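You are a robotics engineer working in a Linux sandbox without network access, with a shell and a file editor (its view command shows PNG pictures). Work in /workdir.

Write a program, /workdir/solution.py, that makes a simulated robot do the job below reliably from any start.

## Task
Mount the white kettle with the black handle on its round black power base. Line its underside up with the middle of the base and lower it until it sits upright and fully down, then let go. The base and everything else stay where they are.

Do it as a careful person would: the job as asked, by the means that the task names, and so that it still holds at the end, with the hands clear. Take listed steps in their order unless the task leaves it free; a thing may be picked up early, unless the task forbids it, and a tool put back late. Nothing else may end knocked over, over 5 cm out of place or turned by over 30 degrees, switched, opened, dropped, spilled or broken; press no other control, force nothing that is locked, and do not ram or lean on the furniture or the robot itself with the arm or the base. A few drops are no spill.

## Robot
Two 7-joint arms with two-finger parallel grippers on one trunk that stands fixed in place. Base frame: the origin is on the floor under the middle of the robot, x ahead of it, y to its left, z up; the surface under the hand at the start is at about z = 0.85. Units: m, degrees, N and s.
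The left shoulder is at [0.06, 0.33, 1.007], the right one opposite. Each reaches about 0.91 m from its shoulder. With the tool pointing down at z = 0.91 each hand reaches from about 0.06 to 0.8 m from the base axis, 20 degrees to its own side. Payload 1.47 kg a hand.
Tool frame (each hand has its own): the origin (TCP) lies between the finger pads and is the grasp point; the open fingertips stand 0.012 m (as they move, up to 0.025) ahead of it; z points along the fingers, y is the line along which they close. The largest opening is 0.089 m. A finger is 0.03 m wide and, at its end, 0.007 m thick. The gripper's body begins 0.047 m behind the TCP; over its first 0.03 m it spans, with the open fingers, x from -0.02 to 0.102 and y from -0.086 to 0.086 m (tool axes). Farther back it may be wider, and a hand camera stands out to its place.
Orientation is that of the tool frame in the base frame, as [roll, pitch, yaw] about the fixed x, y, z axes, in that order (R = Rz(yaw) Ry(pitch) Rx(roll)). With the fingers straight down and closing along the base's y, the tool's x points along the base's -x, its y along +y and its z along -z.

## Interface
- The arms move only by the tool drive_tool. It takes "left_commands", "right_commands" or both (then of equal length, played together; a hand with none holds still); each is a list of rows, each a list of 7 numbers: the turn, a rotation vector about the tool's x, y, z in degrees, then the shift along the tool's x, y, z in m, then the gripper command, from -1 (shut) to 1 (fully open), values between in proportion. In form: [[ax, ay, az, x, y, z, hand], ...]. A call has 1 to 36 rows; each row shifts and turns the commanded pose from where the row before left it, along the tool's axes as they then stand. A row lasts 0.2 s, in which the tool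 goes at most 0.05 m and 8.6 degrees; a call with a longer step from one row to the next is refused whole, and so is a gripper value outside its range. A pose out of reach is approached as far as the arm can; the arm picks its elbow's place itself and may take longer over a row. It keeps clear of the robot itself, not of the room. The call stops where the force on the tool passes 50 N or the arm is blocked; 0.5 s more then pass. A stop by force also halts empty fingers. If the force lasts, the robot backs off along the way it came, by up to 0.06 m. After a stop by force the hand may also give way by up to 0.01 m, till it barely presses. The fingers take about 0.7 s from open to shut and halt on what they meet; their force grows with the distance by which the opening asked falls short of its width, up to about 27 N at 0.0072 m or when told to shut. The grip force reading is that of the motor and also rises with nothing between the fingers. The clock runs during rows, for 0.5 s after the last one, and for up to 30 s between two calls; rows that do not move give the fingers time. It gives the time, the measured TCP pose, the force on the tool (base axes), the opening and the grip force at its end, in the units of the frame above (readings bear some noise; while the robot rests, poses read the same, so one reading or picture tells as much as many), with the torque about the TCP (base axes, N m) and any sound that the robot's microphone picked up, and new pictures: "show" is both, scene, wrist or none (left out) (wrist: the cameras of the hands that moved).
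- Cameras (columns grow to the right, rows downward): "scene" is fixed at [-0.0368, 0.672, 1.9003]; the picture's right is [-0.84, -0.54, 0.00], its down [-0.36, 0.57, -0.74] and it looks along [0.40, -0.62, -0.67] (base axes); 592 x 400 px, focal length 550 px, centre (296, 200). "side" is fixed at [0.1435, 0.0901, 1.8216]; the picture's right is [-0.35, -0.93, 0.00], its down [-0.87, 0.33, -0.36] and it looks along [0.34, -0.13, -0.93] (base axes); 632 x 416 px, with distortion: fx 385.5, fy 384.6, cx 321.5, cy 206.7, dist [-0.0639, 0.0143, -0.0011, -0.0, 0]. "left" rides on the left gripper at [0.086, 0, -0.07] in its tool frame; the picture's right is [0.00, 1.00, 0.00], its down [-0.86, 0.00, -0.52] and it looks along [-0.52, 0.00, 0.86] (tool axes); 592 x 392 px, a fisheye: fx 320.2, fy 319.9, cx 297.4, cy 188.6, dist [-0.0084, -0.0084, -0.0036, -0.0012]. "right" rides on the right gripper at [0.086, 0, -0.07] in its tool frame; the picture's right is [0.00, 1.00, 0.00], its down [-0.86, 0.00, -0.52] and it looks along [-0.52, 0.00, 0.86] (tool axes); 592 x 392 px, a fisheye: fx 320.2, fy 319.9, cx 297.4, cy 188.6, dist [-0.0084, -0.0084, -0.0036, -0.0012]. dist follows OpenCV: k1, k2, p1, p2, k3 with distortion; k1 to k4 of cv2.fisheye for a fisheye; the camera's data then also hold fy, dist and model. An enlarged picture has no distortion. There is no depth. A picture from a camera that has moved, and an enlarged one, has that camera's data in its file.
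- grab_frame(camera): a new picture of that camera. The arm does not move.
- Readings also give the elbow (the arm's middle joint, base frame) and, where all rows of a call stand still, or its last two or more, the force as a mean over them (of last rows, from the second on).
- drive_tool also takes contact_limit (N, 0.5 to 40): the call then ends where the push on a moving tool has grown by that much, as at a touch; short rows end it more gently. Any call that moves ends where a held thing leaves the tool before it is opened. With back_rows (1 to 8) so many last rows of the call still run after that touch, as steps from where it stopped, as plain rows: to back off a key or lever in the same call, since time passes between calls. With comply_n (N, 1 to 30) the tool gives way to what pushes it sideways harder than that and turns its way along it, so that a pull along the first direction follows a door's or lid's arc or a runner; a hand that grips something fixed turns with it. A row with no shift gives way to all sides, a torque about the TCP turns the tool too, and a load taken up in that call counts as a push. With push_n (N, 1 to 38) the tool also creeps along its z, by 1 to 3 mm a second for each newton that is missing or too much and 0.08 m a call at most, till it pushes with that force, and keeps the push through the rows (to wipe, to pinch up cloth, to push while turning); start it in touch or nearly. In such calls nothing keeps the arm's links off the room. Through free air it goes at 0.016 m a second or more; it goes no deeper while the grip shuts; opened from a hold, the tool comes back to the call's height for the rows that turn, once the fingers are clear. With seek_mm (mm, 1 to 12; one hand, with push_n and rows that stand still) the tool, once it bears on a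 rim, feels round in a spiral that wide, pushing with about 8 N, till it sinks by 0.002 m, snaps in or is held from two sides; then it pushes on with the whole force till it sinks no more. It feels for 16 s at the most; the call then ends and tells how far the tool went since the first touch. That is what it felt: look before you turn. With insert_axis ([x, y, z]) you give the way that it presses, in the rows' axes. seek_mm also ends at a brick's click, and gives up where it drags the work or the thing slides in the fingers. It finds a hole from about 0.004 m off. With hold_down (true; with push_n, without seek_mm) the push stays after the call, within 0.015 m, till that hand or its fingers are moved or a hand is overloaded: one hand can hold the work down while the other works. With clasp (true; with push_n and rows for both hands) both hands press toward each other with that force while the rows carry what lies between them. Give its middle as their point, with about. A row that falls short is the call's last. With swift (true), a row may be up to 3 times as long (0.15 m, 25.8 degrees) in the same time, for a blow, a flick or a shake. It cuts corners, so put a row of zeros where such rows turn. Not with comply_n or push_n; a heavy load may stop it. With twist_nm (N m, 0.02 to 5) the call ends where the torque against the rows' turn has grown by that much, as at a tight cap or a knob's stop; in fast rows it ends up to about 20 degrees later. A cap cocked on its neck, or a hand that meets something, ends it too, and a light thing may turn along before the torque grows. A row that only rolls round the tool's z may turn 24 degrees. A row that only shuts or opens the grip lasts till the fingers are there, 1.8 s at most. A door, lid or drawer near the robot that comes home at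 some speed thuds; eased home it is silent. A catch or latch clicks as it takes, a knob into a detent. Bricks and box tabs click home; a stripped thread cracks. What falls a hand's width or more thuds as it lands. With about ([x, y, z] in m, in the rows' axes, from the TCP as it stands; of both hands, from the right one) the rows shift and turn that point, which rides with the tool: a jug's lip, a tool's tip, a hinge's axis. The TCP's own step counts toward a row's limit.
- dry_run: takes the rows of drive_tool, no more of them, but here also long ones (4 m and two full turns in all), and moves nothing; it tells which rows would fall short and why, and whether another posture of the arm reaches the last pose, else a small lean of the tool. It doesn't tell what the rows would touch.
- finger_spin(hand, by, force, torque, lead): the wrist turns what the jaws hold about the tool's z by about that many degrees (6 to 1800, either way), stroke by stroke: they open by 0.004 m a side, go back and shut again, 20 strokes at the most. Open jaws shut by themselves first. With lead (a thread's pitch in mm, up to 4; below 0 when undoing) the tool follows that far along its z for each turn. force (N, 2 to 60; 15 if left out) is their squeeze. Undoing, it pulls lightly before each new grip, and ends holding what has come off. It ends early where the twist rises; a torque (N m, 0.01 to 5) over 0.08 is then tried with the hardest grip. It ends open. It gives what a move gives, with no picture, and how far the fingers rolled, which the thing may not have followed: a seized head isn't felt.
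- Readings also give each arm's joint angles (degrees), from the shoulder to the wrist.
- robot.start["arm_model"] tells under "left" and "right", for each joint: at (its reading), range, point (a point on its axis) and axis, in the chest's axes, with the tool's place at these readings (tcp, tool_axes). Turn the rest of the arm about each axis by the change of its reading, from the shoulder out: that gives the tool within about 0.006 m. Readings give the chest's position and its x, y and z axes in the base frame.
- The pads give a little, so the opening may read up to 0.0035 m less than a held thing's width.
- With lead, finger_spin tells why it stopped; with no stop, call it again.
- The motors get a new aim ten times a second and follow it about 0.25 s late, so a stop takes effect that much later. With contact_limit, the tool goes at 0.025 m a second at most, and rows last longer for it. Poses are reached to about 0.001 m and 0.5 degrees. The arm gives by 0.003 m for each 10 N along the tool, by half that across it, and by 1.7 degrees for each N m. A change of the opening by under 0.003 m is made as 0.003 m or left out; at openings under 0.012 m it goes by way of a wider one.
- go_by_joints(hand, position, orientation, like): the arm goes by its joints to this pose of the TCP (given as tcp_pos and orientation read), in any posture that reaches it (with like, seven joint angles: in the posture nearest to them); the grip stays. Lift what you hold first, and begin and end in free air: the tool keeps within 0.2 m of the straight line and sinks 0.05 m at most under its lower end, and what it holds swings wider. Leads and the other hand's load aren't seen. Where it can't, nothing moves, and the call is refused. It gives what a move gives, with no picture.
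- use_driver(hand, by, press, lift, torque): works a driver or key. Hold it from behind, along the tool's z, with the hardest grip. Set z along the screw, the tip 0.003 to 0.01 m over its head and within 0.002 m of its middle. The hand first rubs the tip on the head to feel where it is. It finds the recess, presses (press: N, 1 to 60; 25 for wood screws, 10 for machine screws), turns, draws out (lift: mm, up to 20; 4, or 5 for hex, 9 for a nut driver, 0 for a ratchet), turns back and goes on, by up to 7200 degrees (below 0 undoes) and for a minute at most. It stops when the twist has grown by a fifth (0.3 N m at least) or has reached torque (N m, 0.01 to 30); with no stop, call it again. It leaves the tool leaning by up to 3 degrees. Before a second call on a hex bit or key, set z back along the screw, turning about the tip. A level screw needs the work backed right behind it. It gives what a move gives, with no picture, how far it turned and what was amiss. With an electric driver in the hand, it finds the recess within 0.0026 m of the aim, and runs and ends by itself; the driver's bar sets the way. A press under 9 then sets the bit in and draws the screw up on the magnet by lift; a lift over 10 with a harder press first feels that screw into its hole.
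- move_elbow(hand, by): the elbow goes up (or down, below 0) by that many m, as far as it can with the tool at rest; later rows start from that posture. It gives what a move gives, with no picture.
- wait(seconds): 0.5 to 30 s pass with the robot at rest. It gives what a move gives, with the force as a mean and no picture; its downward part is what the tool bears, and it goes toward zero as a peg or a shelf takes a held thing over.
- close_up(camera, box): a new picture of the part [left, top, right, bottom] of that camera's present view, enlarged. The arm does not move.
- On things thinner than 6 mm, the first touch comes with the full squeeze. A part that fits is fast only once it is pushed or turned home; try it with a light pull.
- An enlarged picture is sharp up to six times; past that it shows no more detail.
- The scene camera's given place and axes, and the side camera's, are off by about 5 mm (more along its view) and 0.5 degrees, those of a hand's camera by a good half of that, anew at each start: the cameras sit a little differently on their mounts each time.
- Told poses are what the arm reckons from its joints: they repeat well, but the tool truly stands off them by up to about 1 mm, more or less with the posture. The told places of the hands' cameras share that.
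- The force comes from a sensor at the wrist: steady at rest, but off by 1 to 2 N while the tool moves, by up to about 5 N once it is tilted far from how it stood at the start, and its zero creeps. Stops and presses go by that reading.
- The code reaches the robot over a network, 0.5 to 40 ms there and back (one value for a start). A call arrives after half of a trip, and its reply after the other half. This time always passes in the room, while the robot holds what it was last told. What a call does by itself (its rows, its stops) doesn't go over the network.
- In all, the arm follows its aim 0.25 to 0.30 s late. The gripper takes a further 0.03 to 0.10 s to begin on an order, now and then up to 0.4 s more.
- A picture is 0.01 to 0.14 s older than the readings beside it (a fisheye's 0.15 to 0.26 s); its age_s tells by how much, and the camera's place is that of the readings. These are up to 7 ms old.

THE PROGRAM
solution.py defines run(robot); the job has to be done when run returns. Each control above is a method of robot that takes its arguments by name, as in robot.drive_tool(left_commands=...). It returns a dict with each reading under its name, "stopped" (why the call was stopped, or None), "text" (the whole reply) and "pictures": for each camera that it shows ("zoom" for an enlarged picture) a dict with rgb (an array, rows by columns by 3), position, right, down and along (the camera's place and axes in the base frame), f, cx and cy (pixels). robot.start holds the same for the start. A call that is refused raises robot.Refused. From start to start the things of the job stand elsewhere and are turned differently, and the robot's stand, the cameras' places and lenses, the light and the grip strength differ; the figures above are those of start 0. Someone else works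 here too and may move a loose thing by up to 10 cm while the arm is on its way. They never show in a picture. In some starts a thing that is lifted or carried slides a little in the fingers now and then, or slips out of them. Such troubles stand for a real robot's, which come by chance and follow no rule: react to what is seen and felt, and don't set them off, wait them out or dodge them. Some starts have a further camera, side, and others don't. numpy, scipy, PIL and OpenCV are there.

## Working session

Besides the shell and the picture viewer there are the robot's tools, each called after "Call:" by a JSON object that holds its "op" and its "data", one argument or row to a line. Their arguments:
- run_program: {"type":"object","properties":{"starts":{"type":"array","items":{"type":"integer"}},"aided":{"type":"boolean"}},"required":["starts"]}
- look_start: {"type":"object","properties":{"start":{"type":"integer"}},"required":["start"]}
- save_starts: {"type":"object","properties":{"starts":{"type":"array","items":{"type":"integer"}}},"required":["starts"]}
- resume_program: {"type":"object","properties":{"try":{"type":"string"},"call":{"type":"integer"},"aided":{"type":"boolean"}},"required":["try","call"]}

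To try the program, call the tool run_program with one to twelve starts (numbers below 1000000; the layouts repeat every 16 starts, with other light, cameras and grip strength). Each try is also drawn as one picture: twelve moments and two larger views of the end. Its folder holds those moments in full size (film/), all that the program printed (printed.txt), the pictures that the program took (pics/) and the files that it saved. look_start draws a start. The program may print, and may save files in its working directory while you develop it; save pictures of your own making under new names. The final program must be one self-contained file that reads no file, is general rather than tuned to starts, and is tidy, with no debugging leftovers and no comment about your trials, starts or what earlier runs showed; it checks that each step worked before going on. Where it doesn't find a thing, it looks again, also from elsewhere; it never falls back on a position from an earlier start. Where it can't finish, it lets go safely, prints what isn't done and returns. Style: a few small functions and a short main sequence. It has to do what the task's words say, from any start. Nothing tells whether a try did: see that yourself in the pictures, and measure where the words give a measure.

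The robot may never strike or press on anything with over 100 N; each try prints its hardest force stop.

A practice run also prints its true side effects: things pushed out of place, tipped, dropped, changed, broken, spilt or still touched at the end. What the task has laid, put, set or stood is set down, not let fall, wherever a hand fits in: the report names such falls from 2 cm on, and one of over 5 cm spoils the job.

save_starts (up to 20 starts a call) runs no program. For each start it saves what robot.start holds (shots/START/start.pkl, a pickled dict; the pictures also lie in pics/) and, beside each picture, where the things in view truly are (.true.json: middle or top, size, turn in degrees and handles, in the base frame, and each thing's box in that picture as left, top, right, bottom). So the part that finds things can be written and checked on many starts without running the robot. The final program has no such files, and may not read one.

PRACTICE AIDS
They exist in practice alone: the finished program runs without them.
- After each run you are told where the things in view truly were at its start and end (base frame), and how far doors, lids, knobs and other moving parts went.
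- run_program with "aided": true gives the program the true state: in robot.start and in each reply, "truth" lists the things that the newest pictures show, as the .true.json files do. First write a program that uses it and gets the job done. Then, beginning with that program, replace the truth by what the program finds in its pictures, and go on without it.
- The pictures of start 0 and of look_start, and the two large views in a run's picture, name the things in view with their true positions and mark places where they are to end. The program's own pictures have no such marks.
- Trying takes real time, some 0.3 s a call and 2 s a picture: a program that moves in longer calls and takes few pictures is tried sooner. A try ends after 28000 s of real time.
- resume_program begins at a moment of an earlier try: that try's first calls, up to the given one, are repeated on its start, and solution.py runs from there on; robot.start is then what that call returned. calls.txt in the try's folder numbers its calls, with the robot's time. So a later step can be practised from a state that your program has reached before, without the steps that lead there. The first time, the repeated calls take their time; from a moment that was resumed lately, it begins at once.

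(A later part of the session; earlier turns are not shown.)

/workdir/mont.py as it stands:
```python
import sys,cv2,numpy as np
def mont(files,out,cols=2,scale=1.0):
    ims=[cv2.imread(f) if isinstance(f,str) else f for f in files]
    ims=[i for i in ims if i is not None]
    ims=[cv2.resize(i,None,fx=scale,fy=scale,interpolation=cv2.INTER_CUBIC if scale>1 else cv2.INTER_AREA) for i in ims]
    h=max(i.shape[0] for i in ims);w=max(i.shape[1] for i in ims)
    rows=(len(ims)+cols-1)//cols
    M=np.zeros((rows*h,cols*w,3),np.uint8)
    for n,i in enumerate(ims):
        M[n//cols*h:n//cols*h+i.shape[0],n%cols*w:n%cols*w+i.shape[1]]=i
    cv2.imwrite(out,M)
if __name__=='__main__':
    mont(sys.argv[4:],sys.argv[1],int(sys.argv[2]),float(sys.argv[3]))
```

View /workdir/v/sd.png

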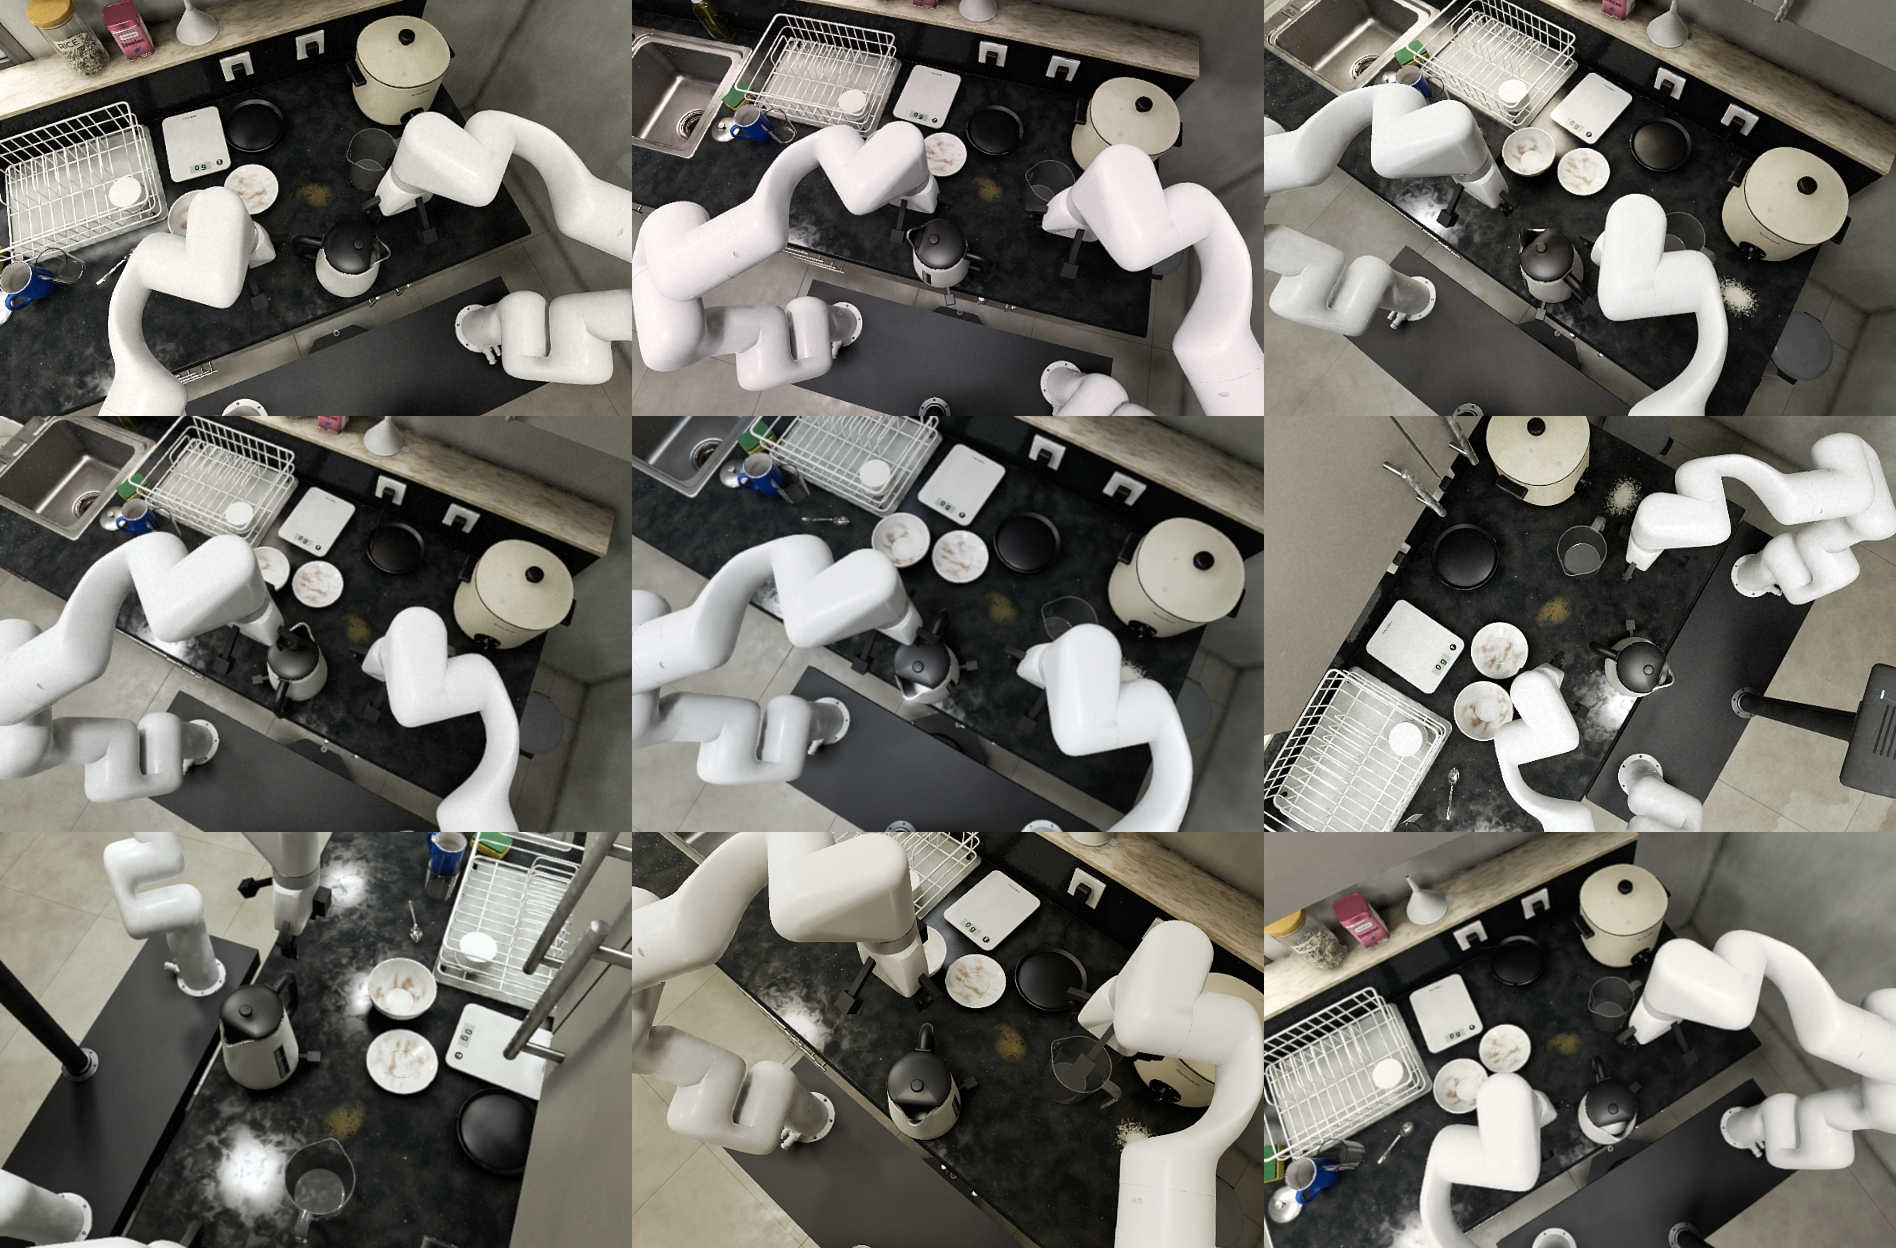

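```bash
cd /workdir; mkdir -p dev; cat > dev/common.py <<'E'
import numpy as np, cv2, pickle
from scipy.spatial.transform import Rotation as Rot

def unit(v):
    v=np.asarray(v,float); return v/np.linalg.norm(v)
def pose(r,h):
    return np.array(r[h+'_tcp_pos'],float), Rot.from_euler('xyz',r[h+'_orientation'],degrees=True).as_matrix()
def rows_to(p0,R0,p1,R1,g,step=0.04,turn=7.5):
    rv=Rot.from_matrix(R0.T@R1).as_rotvec()
    n=int(max(1,np.ceil(np.linalg.norm(p1-p0)/step),np.ceil(np.degrees(np.linalg.norm(rv))/turn)))
    rows=[];R=R0
    for i in range(n):
        rows.append([*np.degrees(rv/n),*(R.T@(p1-p0)/n),g])
        R=R@Rot.from_rotvec(rv/n).as_matrix()
    return [[float(x) for x in r] for r in rows]
class Bot:
    def __init__(s,robot):
        s.r=robot; s.last=robot.start; s.g={'left':1.0,'right':1.0}
    def go(s,h,p,R=None,step=0.04,turn=7.5,**kw):
        p0,R0=pose(s.last,h)
        rows=rows_to(p0,R0,np.array(p,float),R0 if R is None else R,s.g[h],step,turn)
        for i in range(0,len(rows),36):
            s.last=s.r.drive_tool(**{h+'_commands':rows[i:i+36]},**kw)
            if s.last['stopped']: print('STOPPED',s.last['stopped']); break
        p1,R1=pose(s.last,h)
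        print(h,'at',p1,'err',np.round(np.linalg.norm(p1-p),4),'F',s.last[h+'_force'],'T',s.last[h+'_wrist_torque'],'q',s.last[h+'_joint angles'],'w',s.last[h+'_gripper_width'])
        return s.last
    def grip(s,h,g):
        s.g[h]=g
        s.last=s.r.drive_tool(**{h+'_commands':[[0,0,0,0,0,0,g]]*5})
        print('grip',s.last[h+'_gripper_width'],s.last[h+'_grasp_force'],s.last[h+'_force'],s.last[h+'_wrist_torque'])
CAM_P=np.array([0.086,0,-0.07])
CAM_R=np.array([[0,1,0],[-0.8565,0,-0.5161],[-0.5161,0,0.8565]]).T  # columns right, down, along in tool axes
def look_pose(eye,target,down_hint):
    a=unit(np.array(target)-np.array(eye)); d=np.array(down_hint,float); d=unit(d-a*(d@a)); r=np.cross(d,a)
    R=np.column_stack([r,d,a])@CAM_R.T
    R=Rot.from_matrix(R).as_matrix()
    return np.array(eye)-R@CAM_P,R
def thing(r,name):
    for t in r.get('truth',[]):
        if t['name']==name: return t
E
cat > dev/e1.py <<'E'
def run(robot):
    b=Bot(robot)
    s=robot.start
    print(type(s['truth']), s['truth'])
    k=thing(s,'kettle lid')['centre']
    cam=s['pictures']['scene']
    def pix(p):
        d=np.array(p)-cam['position']; z=d@cam['along']
        return cam['cx']+cam['f']*(d@cam['right'])/z, cam['cy']+cam['f']*(d@cam['down'])/z, cam['f']/z
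    out=[]
    for p,r in (([k[0],k[1],0.96],0.15),):
        u,v,m=pix(p)
        z=robot.close_up(camera='scene',box=[int(u-r*m),int(v-r*m),int(u+r*m),int(v+r*m)])
        print(z['text']); out.append(z['pictures']['zoom'])
    bt=thing(s,'kettle base'); bp=bt.get('top') or bt.get('centre')
    u,v,m=pix(bp); r=0.12
    z=robot.close_up(camera='scene',box=[max(0,int(u-r*m)),int(v-r*m),int(u+r*m),int(v+r*m)]); out.append(z['pictures']['zoom'])
    print({k:(v if k!='rgb' else v.shape) for k,v in out[-1].items()})
    pickle.dump(out,open('out.pkl','wb'))
E
cat dev/common.py dev/e1.py > solution.py
```

```text
(no output)
```

Call:
{"op": "run_program", "data": {
  "starts": [4,5,13,1],
  "aided": true
}}

```text
start 4: the program ran to its end; ended at 0 s after 2 calls; force stops 0; side effects: none; picture: runs/002_start4/film.png
truly, at the start (base frame, m): kettle middle [0.325, 0.141, 0.948], turned -171.0 degrees; kettle base top [0.833, 0.059, 0.867], turned 48.0 degrees; kettle lid middle [0.353, 0.145, 1.049], turned to -0.0 degrees (shut 0.0, open 82.0); measuring jug middle [0.548, -0.115, 0.922], turned -90.0 degrees; kettle switch middle [0.286, 0.233, 0.872], turned to -0.0 degrees (shut 0.0, open 14.0); electric pot heat dial middle [0.643, -0.28, 0.902], turned to 210.0 degrees (shut 210.0, open 0.0); rice bowl middle [0.565, 0.365, 0.884], turned -90.0 degrees; saucer middle [0.615, 0.217, 0.86], turned -90.0 degrees
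truly, at the end (base frame, m): kettle middle [0.325, 0.141, 0.948], turned -171.0 degrees; kettle base top [0.833, 0.059, 0.867], turned 48.0 degrees; kettle lid middle [0.353, 0.145, 1.049], turned to -0.0 degrees (shut 0.0, open 82.0); measuring jug middle [0.548, -0.115, 0.922], turned -90.0 degrees; kettle switch middle [0.286, 0.233, 0.872], turned to -0.0 degrees (shut 0.0, open 14.0); electric pot heat dial middle [0.643, -0.28, 0.902], turned to 210.0 degrees (shut 210.0, open 0.0); rice bowl middle [0.565, 0.365, 0.884], turned -90.0 degrees; saucer middle [0.615, 0.217, 0.86], turned -90.0 degrees
truly, parts that move: kettle lid turns from 0 (shut) to 82 (open) degrees: -0 at the start, -0 to -0 on the way, -0 at the end; kettle switch turns from 0 (shut) to 14 (open) degrees: -0 at the start, -0 to -0 on the way, -0 at the end; electric pot heat dial turns from 210 (shut) to 0 (open) degrees: 210 at the start, 210 to 210 on the way, 210 at the end
<class 'list'> [{'name': 'kettle', 'centre': [0.325, 0.141, 0.948], 'size': [0.219, 0.156, 0.196], 'yaw': -171.0, 'tilt': 0, 'foot_top_z': [0.85, 1.046], 'handles': [[0.233, 0.127, 0.963]]}, {'name': 'kettle base', 'top': [0.833, 0.059, 0.867], 'size': [0.02, 0.02], 'yaw': 48.0}, {'name': 'kettle lid', 'centre': [0.353, 0.145, 1.049], 'handles': [[0.369, 0.148, 1.072]], 'moves': 'turns', 'axis': [0.15, -0.99, 0.0], 'pivot': [0.295, 0.136, 1.049], 'now': -0.0, 'shut_open': [0.0, 82.0]}, {'name': 'measuring jug', 'centre': [0.548, -0.115, 0.922], 'size': [0.173, 0.12, 0.145], 'yaw': -90.0, 'tilt': 0, 'foot_top_z': [0.85, 0.995], 'handles': [[0.548, -0.195, 0.93]]}, {'name': 'kettle switch', 'centre': [0.286, 0.233, 0.872], 'handles': [[0.283, 0.237, 0.876]], 'moves': 'turns', 'axis': [-0.78, -0.63, 0.0], 'pivot':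 [0.311, 0.202, 0.872], 'now': -0.0, 'shut_open': [0.0, 14.0]}, {'name': 'electric pot heat dial', 'centre': [0.643, -0.28, 0.902], 'handles': [[0.644, -0.28, 0.902]], 'moves': 'turns', 'axis': [-1.0, 0.0, 0.0], 'pivot': [0.653, -0.28, 0.902], 'now': 210.0, 'shut_open': [210.0, 0.0]}, {'name': 'rice bowl', 'centre': [0.565, 0.365, 0.884], 'size': [0.15, 0.148, 0.068], 'yaw': -90.0, 'tilt': 0, 'foot_top_z': [0.85, 0.918]}, {'name': 'saucer', 'centre': [0.615, 0.217, 0.86], 'size': [0.15, 0.148, 0.02], 'yaw': -90.0, 'tilt': 0, 'foot_top_z': [0.85, 0.87]}]
2.27 times; it has an f, cx and cy of its own
{'position': array([0.4928, 0.7892, 1.5454]), 'right': array([-0.9994,  0.0353,  0.    ]), 'down': array([ 0.0201,  0.5691, -0.822 ]), 'along': array([-0.029 , -0.8215, -0.5694]), 'f': 1631.5, 'cx': 908.8, 'cy': -48.0, 'age_s': 0.043, 'rgb': (400, 592, 3)}

start 5: the program ran to its end; ended at 0 s after 2 calls; force stops 0; side effects: none; picture: runs/002_start5/film.png
truly, at the start (base frame, m): kettle middle [0.335, 0.144, 0.948], turned 7.0 degrees; kettle base top [0.74, 0.078, 0.867], turned -90.0 degrees; kettle lid middle [0.307, 0.141, 1.049], turned to -0.0 degrees (shut 0.0, open 82.0); measuring jug middle [0.548, -0.115, 0.922], turned -90.0 degrees; kettle switch middle [0.371, 0.051, 0.872], turned to -0.0 degrees (shut 0.0, open 14.0); rice bowl middle [0.565, 0.365, 0.884], turned -90.0 degrees; saucer middle [0.615, 0.217, 0.86], turned -90.0 degrees; electric pot heat dial middle [0.643, -0.28, 0.902], turned to 210.0 degrees (shut 210.0, open 0.0); electric pot lid middle [0.773, -0.28, 1.065], turned -90.0 degrees
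truly, at the end (base frame, m): kettle middle [0.335, 0.144, 0.948], turned 7.0 degrees; kettle base top [0.74, 0.078, 0.867], turned -90.0 degrees; kettle lid middle [0.307, 0.141, 1.049], turned to -0.0 degrees (shut 0.0, open 82.0); measuring jug middle [0.548, -0.115, 0.922], turned -90.0 degrees; kettle switch middle [0.371, 0.051, 0.872], turned to -0.0 degrees (shut 0.0, open 14.0); rice bowl middle [0.565, 0.365, 0.884], turned -90.0 degrees; saucer middle [0.615, 0.217, 0.86], turned -90.0 degrees; electric pot heat dial middle [0.643, -0.28, 0.902], turned to 210.0 degrees (shut 210.0, open 0.0); electric pot lid middle [0.773, -0.28, 1.065], turned -90.0 degrees
truly, parts that move: kettle lid turns from 0 (shut) to 82 (open) degrees: -0 at the start, -0 to -0 on the way, -0 at the end; kettle switch turns from 0 (shut) to 14 (open) degrees: -0 at the start, -0 to -0 on the way, -0 at the end; electric pot heat dial turns from 210 (shut) to 0 (open) degrees: 210 at the start, 210 to 210 on the way, 210 at the end
<class 'list'> [{'name': 'kettle', 'centre': [0.335, 0.144, 0.948], 'size': [0.219, 0.156, 0.196], 'yaw': 7.0, 'tilt': 0, 'foot_top_z': [0.85, 1.046], 'handles': [[0.428, 0.155, 0.963]]}, {'name': 'kettle base', 'top': [0.74, 0.078, 0.867], 'size': [0.02, 0.02], 'yaw': -90.0}, {'name': 'kettle lid', 'centre': [0.307, 0.141, 1.049], 'handles': [[0.291, 0.138, 1.072]], 'moves': 'turns', 'axis': [-0.12, 0.99, 0.0], 'pivot': [0.365, 0.147, 1.049], 'now': -0.0, 'shut_open': [0.0, 82.0]}, {'name': 'measuring jug', 'centre': [0.548, -0.115, 0.922], 'size': [0.173, 0.12, 0.145], 'yaw': -90.0, 'tilt': 0, 'foot_top_z': [0.85, 0.995], 'handles': [[0.548, -0.195, 0.93]]}, {'name': 'kettle switch', 'centre': [0.371, 0.051, 0.872], 'handles': [[0.374, 0.047,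 0.876]], 'moves': 'turns', 'axis': [0.8, 0.6, 0.0], 'pivot': [0.347, 0.082, 0.872], 'now': -0.0, 'shut_open': [0.0, 14.0]}, {'name': 'rice bowl', 'centre': [0.565, 0.365, 0.884], 'size': [0.15, 0.148, 0.068], 'yaw': -90.0, 'tilt': 0, 'foot_top_z': [0.85, 0.918]}, {'name': 'saucer', 'centre': [0.615, 0.217, 0.86], 'size': [0.15, 0.148, 0.02], 'yaw': -90.0, 'tilt': 0, 'foot_top_z': [0.85, 0.87]}, {'name': 'electric pot heat dial', 'centre': [0.643, -0.28, 0.902], 'handles': [[0.644, -0.28, 0.902]], 'moves': 'turns', 'axis': [-1.0, 0.0, 0.0], 'pivot': [0.653, -0.28, 0.902], 'now': 210.0, 'shut_open': [210.0, 0.0]}, {'name': 'electric pot lid', 'centre': [0.773, -0.28, 1.065], 'size': [0.24, 0.236, 0.063], 'yaw': -90.0, 'tilt': 0, 'foot_top_z': [1.033, 1.096], 'handles': [[0.773, -0.28, 1.088]]}]
2.07 times; it has an f, cx and cy of its own
{'position': array([0.7027, 0.6446, 1.5543]), 'right': array([-0.9217,  0.388 ,  0.    ]), 'down': array([ 0.2581,  0.613 , -0.7467]), 'along': array([-0.2897, -0.6882, -0.6652]), 'f': 1391.1, 'cx': 720.1, 'cy': -91.1, 'age_s': 0.044, 'rgb': (400, 592, 3)}

start 13: the program crashed; ended at 0 s after 2 calls; force stops 0; side effects: none; picture: runs/002_start13/film.png
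truly, at the start (base frame, m): kettle middle [0.28, 0.128, 0.948], turned 35.0 degrees; kettle base top [0.69, 0.078, 0.867], turned -90.0 degrees; kettle lid middle [0.257, 0.112, 1.049], turned to -0.0 degrees (shut 0.0, open 82.0); measuring jug middle [0.498, -0.115, 0.922], turned -90.0 degrees; electric pot lid middle [0.723, -0.28, 1.065], turned -90.0 degrees; electric pot heat dial middle [0.593, -0.28, 0.902], turned to 210.0 degrees (shut 210.0, open 0.0); kettle switch middle [0.355, 0.063, 0.872], turned to -0.0 degrees (shut 0.0, open 14.0); electric pot middle [0.723, -0.28, 0.945], turned -90.0 degrees; kettle base middle [0.69, 0.078, 0.861], turned -90.0 degrees; rice bowl middle [0.515, 0.365, 0.884], turned -90.0 degrees; saucer middle [0.565, 0.217, 0.86], turned -90.0 degrees; electric pot plug middle [0.888, -0.08, 0.965], turned -90.0 degrees
truly, at the end (base frame, m): kettle middle [0.28, 0.128, 0.948], turned 35.0 degrees; kettle base top [0.69, 0.078, 0.867], turned -90.0 degrees; kettle lid middle [0.257, 0.112, 1.049], turned to -0.0 degrees (shut 0.0, open 82.0); measuring jug middle [0.498, -0.115, 0.922], turned -90.0 degrees; electric pot lid middle [0.723, -0.28, 1.065], turned -90.0 degrees; electric pot heat dial middle [0.593, -0.28, 0.902], turned to 210.0 degrees (shut 210.0, open 0.0); kettle switch middle [0.355, 0.063, 0.872], turned to -0.0 degrees (shut 0.0, open 14.0); electric pot middle [0.723, -0.28, 0.945], turned -90.0 degrees; kettle base middle [0.69, 0.078, 0.861], turned -90.0 degrees; rice bowl middle [0.515, 0.365, 0.884], turned -90.0 degrees; saucer middle [0.565, 0.217, 0.86], turned -90.0 degrees; electric pot plug middle [0.888, -0.08, 0.965], turned -90.0 degrees
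truly, parts that move: kettle lid turns from 0 (shut) to 82 (open) degrees: -0 at the start, -0 to -0 on the way, -0 at the end; electric pot heat dial turns from 210 (shut) to 0 (open) degrees: 210 at the start, 210 to 210 on the way, 210 at the end; kettle switch turns from 0 (shut) to 14 (open) degrees: -0 at the start, -0 to -0 on the way, -0 at the end
2, 0.02], 'yaw': -90.0}, {'name': 'kettle lid', 'centre': [0.257, 0.112, 1.049], 'handles': [[0.243, 0.103, 1.072]], 'moves': 'turns', 'axis': [-0.57, 0.82, 0.0], 'pivot': [0.304, 0.145, 1.049], 'now': -0.0, 'shut_open': [0.0, 82.0]}, {'name': 'measuring jug', 'centre': [0.498, -0.115, 0.922], 'size': [0.173, 0.12, 0.145], 'yaw': -90.0, 'tilt': 0, 'foot_top_z': [0.85, 0.995], 'handles': [[0.498, -0.195, 0.93]]}, {'name': 'electric pot lid', 'centre': [0.723, -0.28, 1.065], 'size': [0.24, 0.236, 0.063], 'yaw': -90.0, 'tilt': 0, 'foot_top_z': [1.033, 1.096], 'handles': [[0.723, -0.28, 1.088]]}, {'name': 'electric pot heat dial', 'centre': [0.593, -0.28, 0.902], 'handles': [[0.594, -0.28, 0.902]], 'moves': 'turns', 'axis': [-1.0, 0.0, 0.0], 'pivot': [0.603, -0.28, 0.902], 'now': 210.0, 'shut_open': [210.0, 0.0]}, {'name': 'kettle switch', 'centre': [0.355, 0.063, 0.872], 'handles': [[0.359, 0.061, 0.876]], 'moves': 'turns', 'axis': [0.42, 0.91, 0.0], 'pivot': [0.319, 0.079, 0.872], 'now': -0.0, 'shut_open': [0.0, 14.0]}, {'name': 'electric pot', 'centre': [0.723, -0.28, 0.945], 'size': [0.3, 0.236, 0.19], 'yaw': -90.0, 'tilt': 0, 'foot_top_z': [0.85, 1.04], 'handles': [[0.723, -0.42, 1.002], [0.723, -0.14, 1.002]]}, {'name': 'kettle base', 'centre': [0.69, 0.078, 0.861], 'size': [0.179, 0.179, 0.023], 'yaw': -90.0, 'tilt': 0, 'foot_top_z': [0.85, 0.873]}, {'name': 'rice bowl', 'centre': [0.515, 0.365, 0.884], 'size': [0.15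, 0.148, 0.068], 'yaw': -90.0, 'tilt': 0, 'foot_top_z': [0.85, 0.918]}, {'name': 'saucer', 'centre': [0.565, 0.217, 0.86], 'size': [0.15, 0.148, 0.02], 'yaw': -90.0, 'tilt': 0, 'foot_top_z': [0.85, 0.87]}, {'name': 'electric pot plug', 'centre': [0.888, -0.08, 0.965], 'size': [0.036, 0.04, 0.043], 'yaw': -90.0, 'tilt': 90, 'foot_top_z': [0.945, 0.985]}]
2.14 times; it has an f, cx and cy of its own
Traceback (most recent call last):
  File "solution.py", line 58, in run
    z=robot.close_up(camera='scene',box=[max(0,int(u-r*m)),int(v-r*m),int(u+r*m),int(v+r*m)]); out.append(z['pictures']['zoom'])
Refused: 412 is not a number from 0 to 400

start 1: the program ran to its end; ended at 0 s after 2 calls; force stops 0; side effects: none; picture: runs/002_start1/film.png
truly, at the start (base frame, m): kettle middle [0.3, 0.052, 0.948], turned -94.0 degrees; kettle base top [0.74, 0.028, 0.867], turned -90.0 degrees; kettle lid middle [0.302, 0.079, 1.049], turned to -0.0 degrees (shut 0.0, open 82.0); kettle switch middle [0.202, 0.034, 0.872], turned to -0.0 degrees (shut 0.0, open 14.0); measuring jug middle [0.548, -0.165, 0.922], turned -90.0 degrees; rice bowl middle [0.565, 0.315, 0.884], turned -90.0 degrees; saucer middle [0.615, 0.167, 0.86], turned -90.0 degrees; electric pot heat dial middle [0.643, -0.33, 0.902], turned to 210.0 degrees (shut 210.0, open 0.0); kitchen scale tare button middle [0.725, 0.221, 0.869], slid to -0.0 (shut 0.0, open 0.002)
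truly, at the end (base frame, m): kettle middle [0.3, 0.052, 0.948], turned -94.0 degrees; kettle base top [0.74, 0.028, 0.867], turned -90.0 degrees; kettle lid middle [0.302, 0.079, 1.049], turned to -0.0 degrees (shut 0.0, open 82.0); kettle switch middle [0.202, 0.034, 0.872], turned to -0.0 degrees (shut 0.0, open 14.0); measuring jug middle [0.548, -0.165, 0.922], turned -90.0 degrees; rice bowl middle [0.565, 0.315, 0.884], turned -90.0 degrees; saucer middle [0.615, 0.167, 0.86], turned -90.0 degrees; electric pot heat dial middle [0.643, -0.33, 0.902], turned to 210.0 degrees (shut 210.0, open 0.0); kitchen scale tare button middle [0.725, 0.221, 0.869], slid to -0.0 (shut 0.0, open 0.002)
truly, parts that move: kettle lid turns from 0 (shut) to 82 (open) degrees: -0 at the start, -0 to -0 on the way, -0 at the end; kettle switch turns from 0 (shut) to 14 (open) degrees: -0 at the start, -0 to -0 on the way, -0 at the end; electric pot heat dial turns from 210 (shut) to 0 (open) degrees: 210 at the start, 210 to 210 on the way, 210 at the end; kitchen scale tare button slides from 0 (shut) to 2 (open) mm: -0 at the start, -0 to -0 on the way, -0 at the end
<class 'list'> [{'name': 'kettle', 'centre': [0.3, 0.052, 0.948], 'size': [0.219, 0.156, 0.196], 'yaw': -94.0, 'tilt': 0, 'foot_top_z': [0.85, 1.046], 'handles': [[0.293, -0.042, 0.963]]}, {'name': 'kettle base', 'top': [0.74, 0.028, 0.867], 'size': [0.02, 0.02], 'yaw': -90.0}, {'name': 'kettle lid', 'centre': [0.302, 0.079, 1.049], 'handles': [[0.303, 0.096, 1.072]], 'moves': 'turns', 'axis': [1.0, -0.07, 0.0], 'pivot': [0.298, 0.022, 1.049], 'now': -0.0, 'shut_open': [0.0, 82.0]}, {'name': 'kettle switch', 'centre': [0.202, 0.034, 0.872], 'handles': [[0.197, 0.032, 0.876]], 'moves': 'turns', 'axis': [0.44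, -0.9, 0.0], 'pivot': [0.237, 0.051, 0.872], 'now': -0.0, 'shut_open': [0.0, 14.0]}, {'name': 'measuring jug', 'centre': [0.548, -0.165, 0.922], 'size': [0.173, 0.12, 0.145], 'yaw': -90.0, 'tilt': 0, 'foot_top_z': [0.85, 0.995], 'handles': [[0.548, -0.245, 0.93]]}, {'name': 'rice bowl', 'centre': [0.565, 0.315, 0.884], 'size': [0.15, 0.148, 0.068], 'yaw': -90.0, 'tilt': 0, 'foot_top_z': [0.85, 0.918]}, {'name': 'saucer', 'centre': [0.615, 0.167, 0.86], 'size': [0.15, 0.148, 0.02], 'yaw': -90.0, 'tilt': 0, 'foot_top_z': [0.85, 0.87]}, {'name': 'electric pot heat dial', 'centre': [0.643, -0.33, 0.902], 'handles': [[0.644, -0.33, 0.902]], 'moves': 'turns', 'axis': [-1.0, 0.0, 0.0], 'pivot': [0.653, -0.33, 0.902], 'now': 210.0, 'shut_open': [210.0, 0.0]}, {'name': 'kitchen scale tare button', 'centre': [0.725, 0.221, 0.869], 'handles': [[0.725, 0.221, 0.871]], 'moves': 'slides', 'axis': [0.0, 0.0, -1.0], 'now': -0.0, 'shut_open': [0.0, 0.002]}]
2.33 times; it has an f, cx and cy of its own
{'position': array([ 0.6413, -0.5643,  1.5931]), 'right': array([0.951 , 0.3093, 0.    ]), 'down': array([ 0.2109, -0.6484, -0.7315]), 'along': array([-0.2262,  0.6956, -0.6819]), 'f': 1475.2, 'cx': -164.4, 'cy': -77.9, 'age_s': 0.035, 'rgb': (400, 592, 3)}
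```

```bash
cd /workdir; ls runs/002_start4 runs/002_start4/pics; python3 mont.py v/z.png 3 1 runs/002_start{4,5,13}/pics/001*.png runs/002_start{4,5,1}/pics/002*.png runs/002_start1/pics/001*.png
```

```text
runs/002_start4:
calls.txt
film
film.png
out.pkl
pics
printed.txt
solution.py

runs/002_start4/pics:
000_left.json
000_left.png
000_right.json
000_right.png
000_scene.json
000_scene.png
000_side.json
000_side.png
001_zoom.json
001_zoom.png
002_zoom.json
002_zoom.png
```

View /workdir/v/z.png

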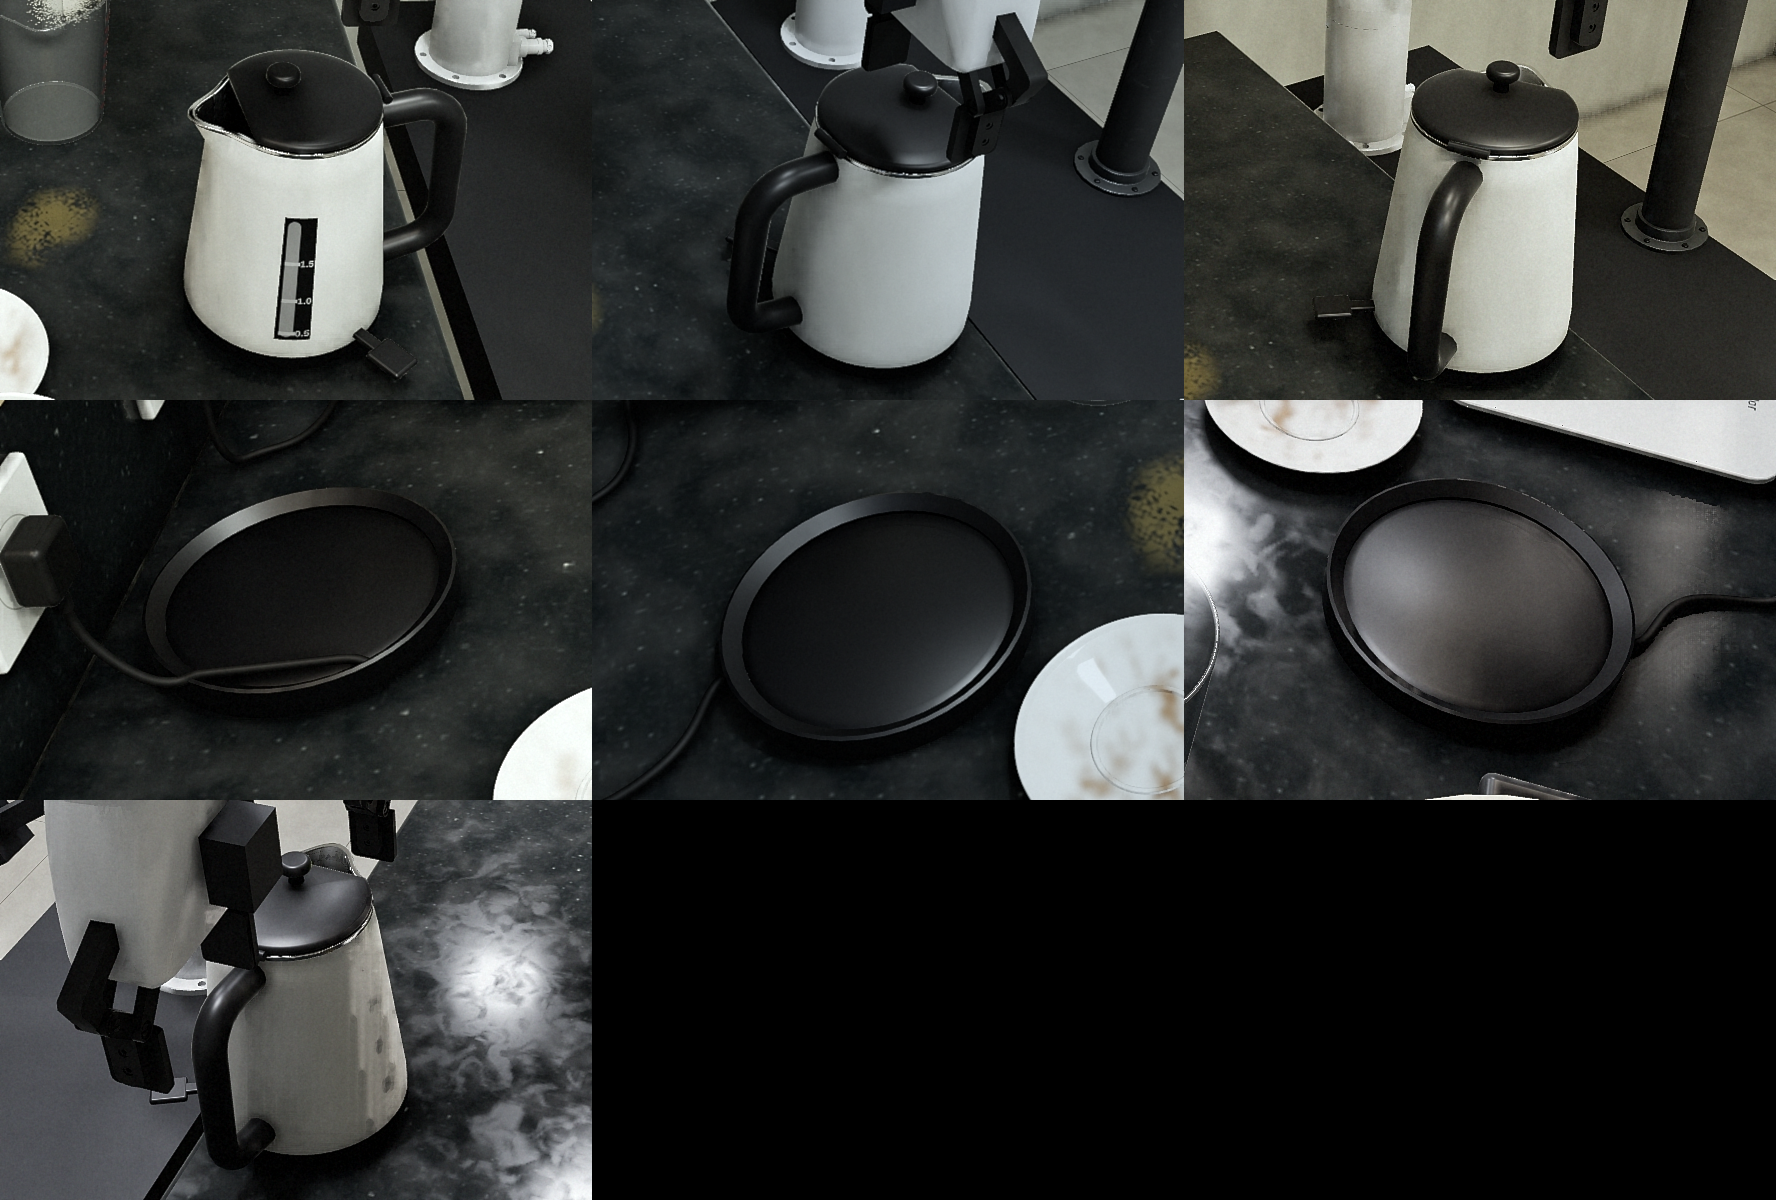

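View /workdir/runs/002_start5/film.png

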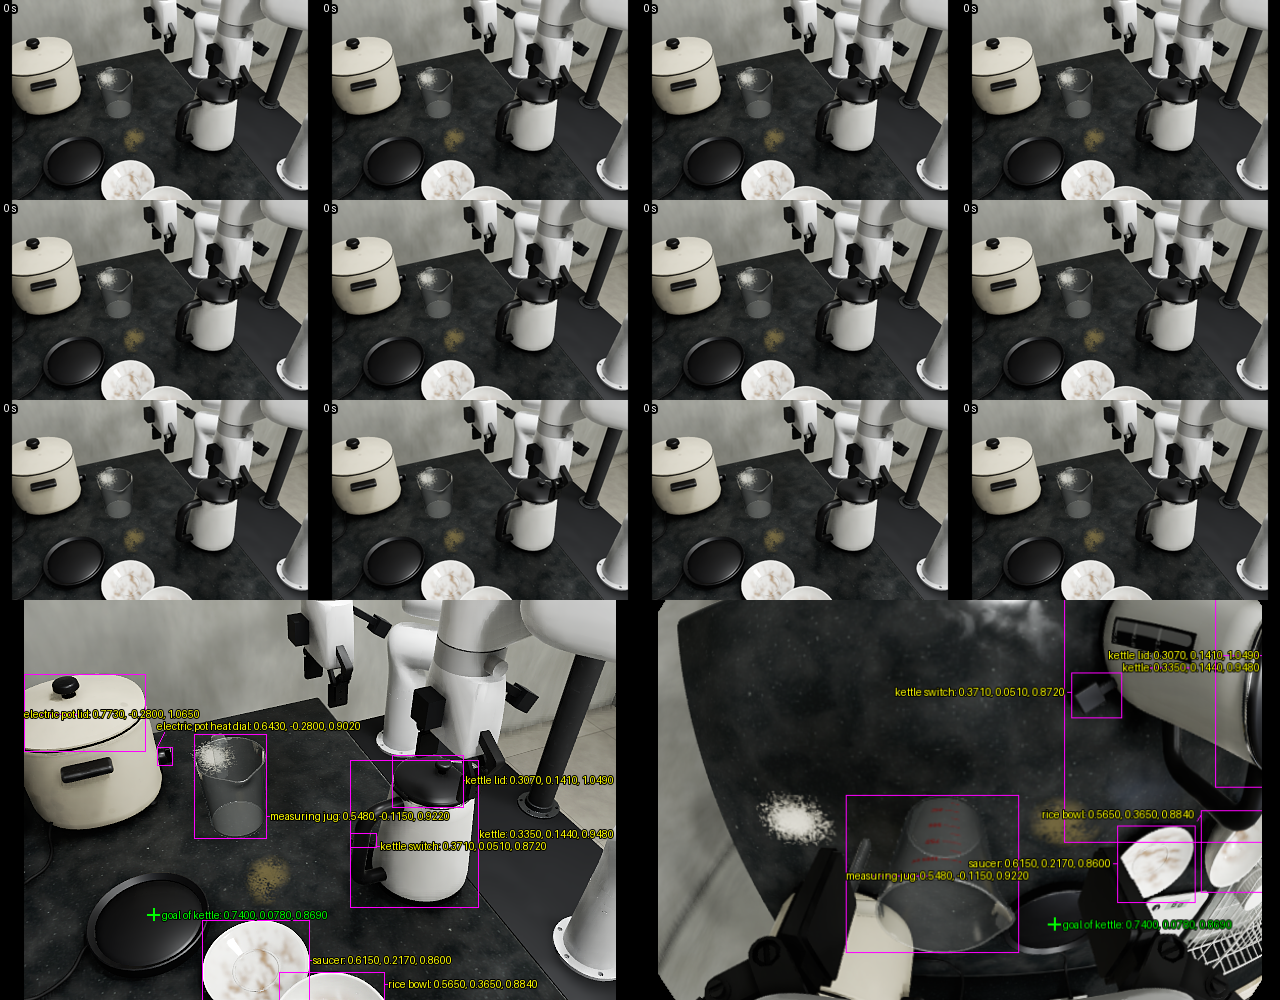

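```bash
cd /workdir; cat runs/002_start5/calls.txt; ls runs/002_start5/film; python3 mont.py v/w.png 3 1 shots/{1,2,4,8,13,15}/pics/000_left.png shots/{1,2,15}/pics/000_right.png
```

```text
1 0.1 s close_up
2 0.1 s close_up
00_0s.png
01_0s.png
02_0s.png
03_0s.png
04_0s.png
05_0s.png
06_0s.png
07_0s.png
08_0s.png
09_0s.png
10_0s.png
11_0s.png
```

View /workdir/v/w.png

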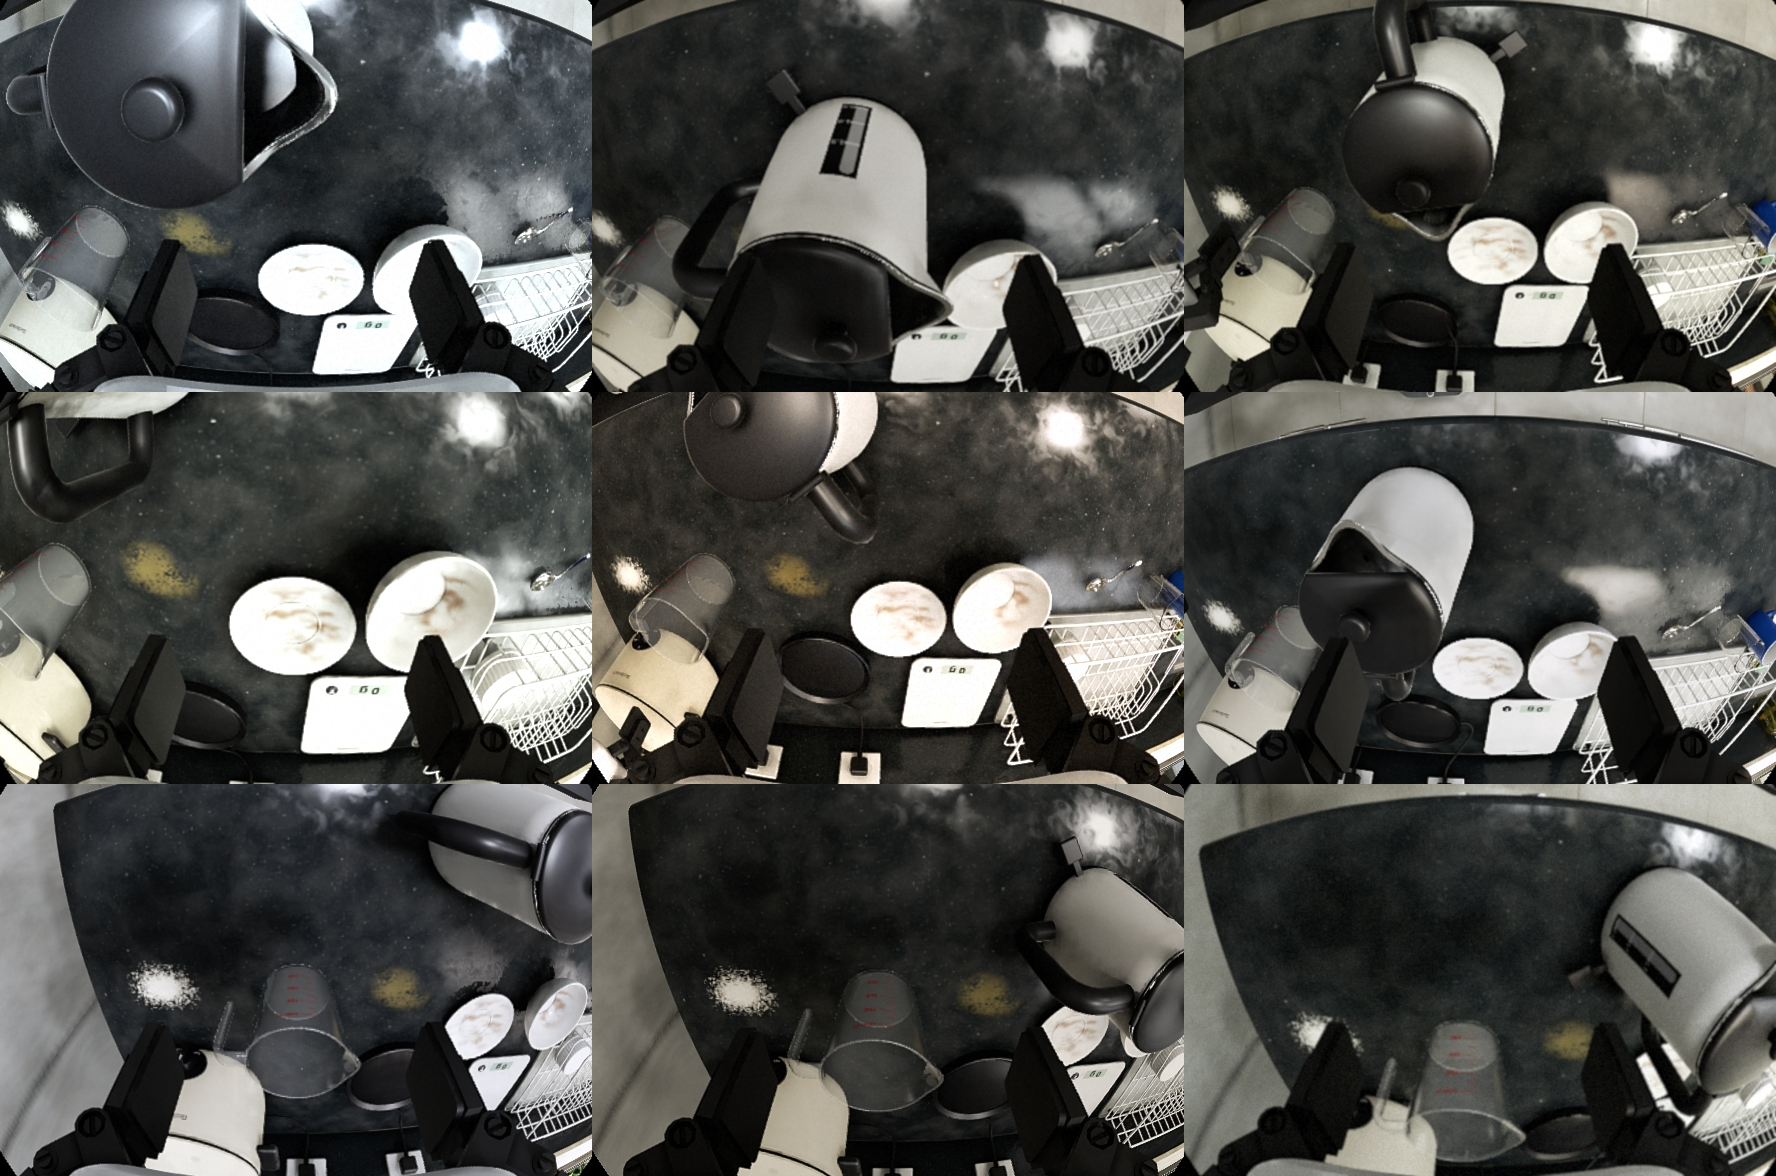

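```bash
cd /workdir; cat > dev/e2.py <<'E'
def zoom(b,h,p,r,out):
    cam=b.r.grab_frame(camera=h)['pictures'][h]
    out.append(cam)
    d=np.array(p)-cam['position']; x,y,z=d@cam['right'],d@cam['down'],d@cam['along']
    rr=np.hypot(x,y); th=np.arctan2(rr,z)
    u=cam['cx']+cam['f']*th*x/rr; v=cam['cy']+cam['f']*th*y/rr; m=cam['f']/np.linalg.norm(d)
    z=b.r.close_up(camera=h,box=[max(0,int(u-r*m)),max(0,int(v-r*m)),min(592,int(u+r*m)),min(392,int(v+r*m))])
    print(z['text'],{k:(v if k!='rgb' else v.shape) for k,v in z['pictures']['zoom'].items()})
    out.append(z['pictures']['zoom'])
def run(robot):
    b=Bot(robot); s=robot.start; out=[]
    k=np.array(thing(s,'kettle lid')['centre'])
    p,R=pose(s,'left'); b.go('left',[p[0],p[1],1.25]); b.go('left',[0.35,0.45,1.25])
    p,R=pose(s,'right'); b.go('right',[p[0],p[1],1.25])
    t=np.array([k[0]+0.03,k[1],0.96])
    b.go('right',*look_pose([0.36,0.12,1.40],t,[1,0,0])); zoom(b,'right',t,0.13,out)
    b.go('right',*look_pose([0.37,-0.15,1.25],t,[0.3,1,0])); zoom(b,'right',t,0.13,out)
    b.go('right',*look_pose([0.37,-0.2,1.05],t,[0.,0,1])); zoom(b,'right',t,0.13,out)
    zoom(b,'right',[0.41,0.155,0.98],0.075,out)
    b.go('right',*look_pose([0.37,-0.15,1.25],t,[0.3,1,0]))
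    b.go('right',*look_pose([0.35,-0.15,1.25],[1.0,0,1.2],[0,0,1])); out.append(robot.grab_frame(camera='right')['pictures']['right'])
    b.go('right',*look_pose([0.45,0.1,1.20],[1.0,0,1.2],[0,0,1])); out.append(robot.grab_frame(camera='right')['pictures']['right'])
    t=np.array([0.74,0.078,0.867])
    b.go('right',*look_pose([0.62,0.05,1.15],t,[1,0,0])); zoom(b,'right',t,0.11,out)
    pickle.dump(out,open('out.pkl','wb'))
E
cat dev/common.py dev/e2.py > solution.py
```

```text
(no output)
```

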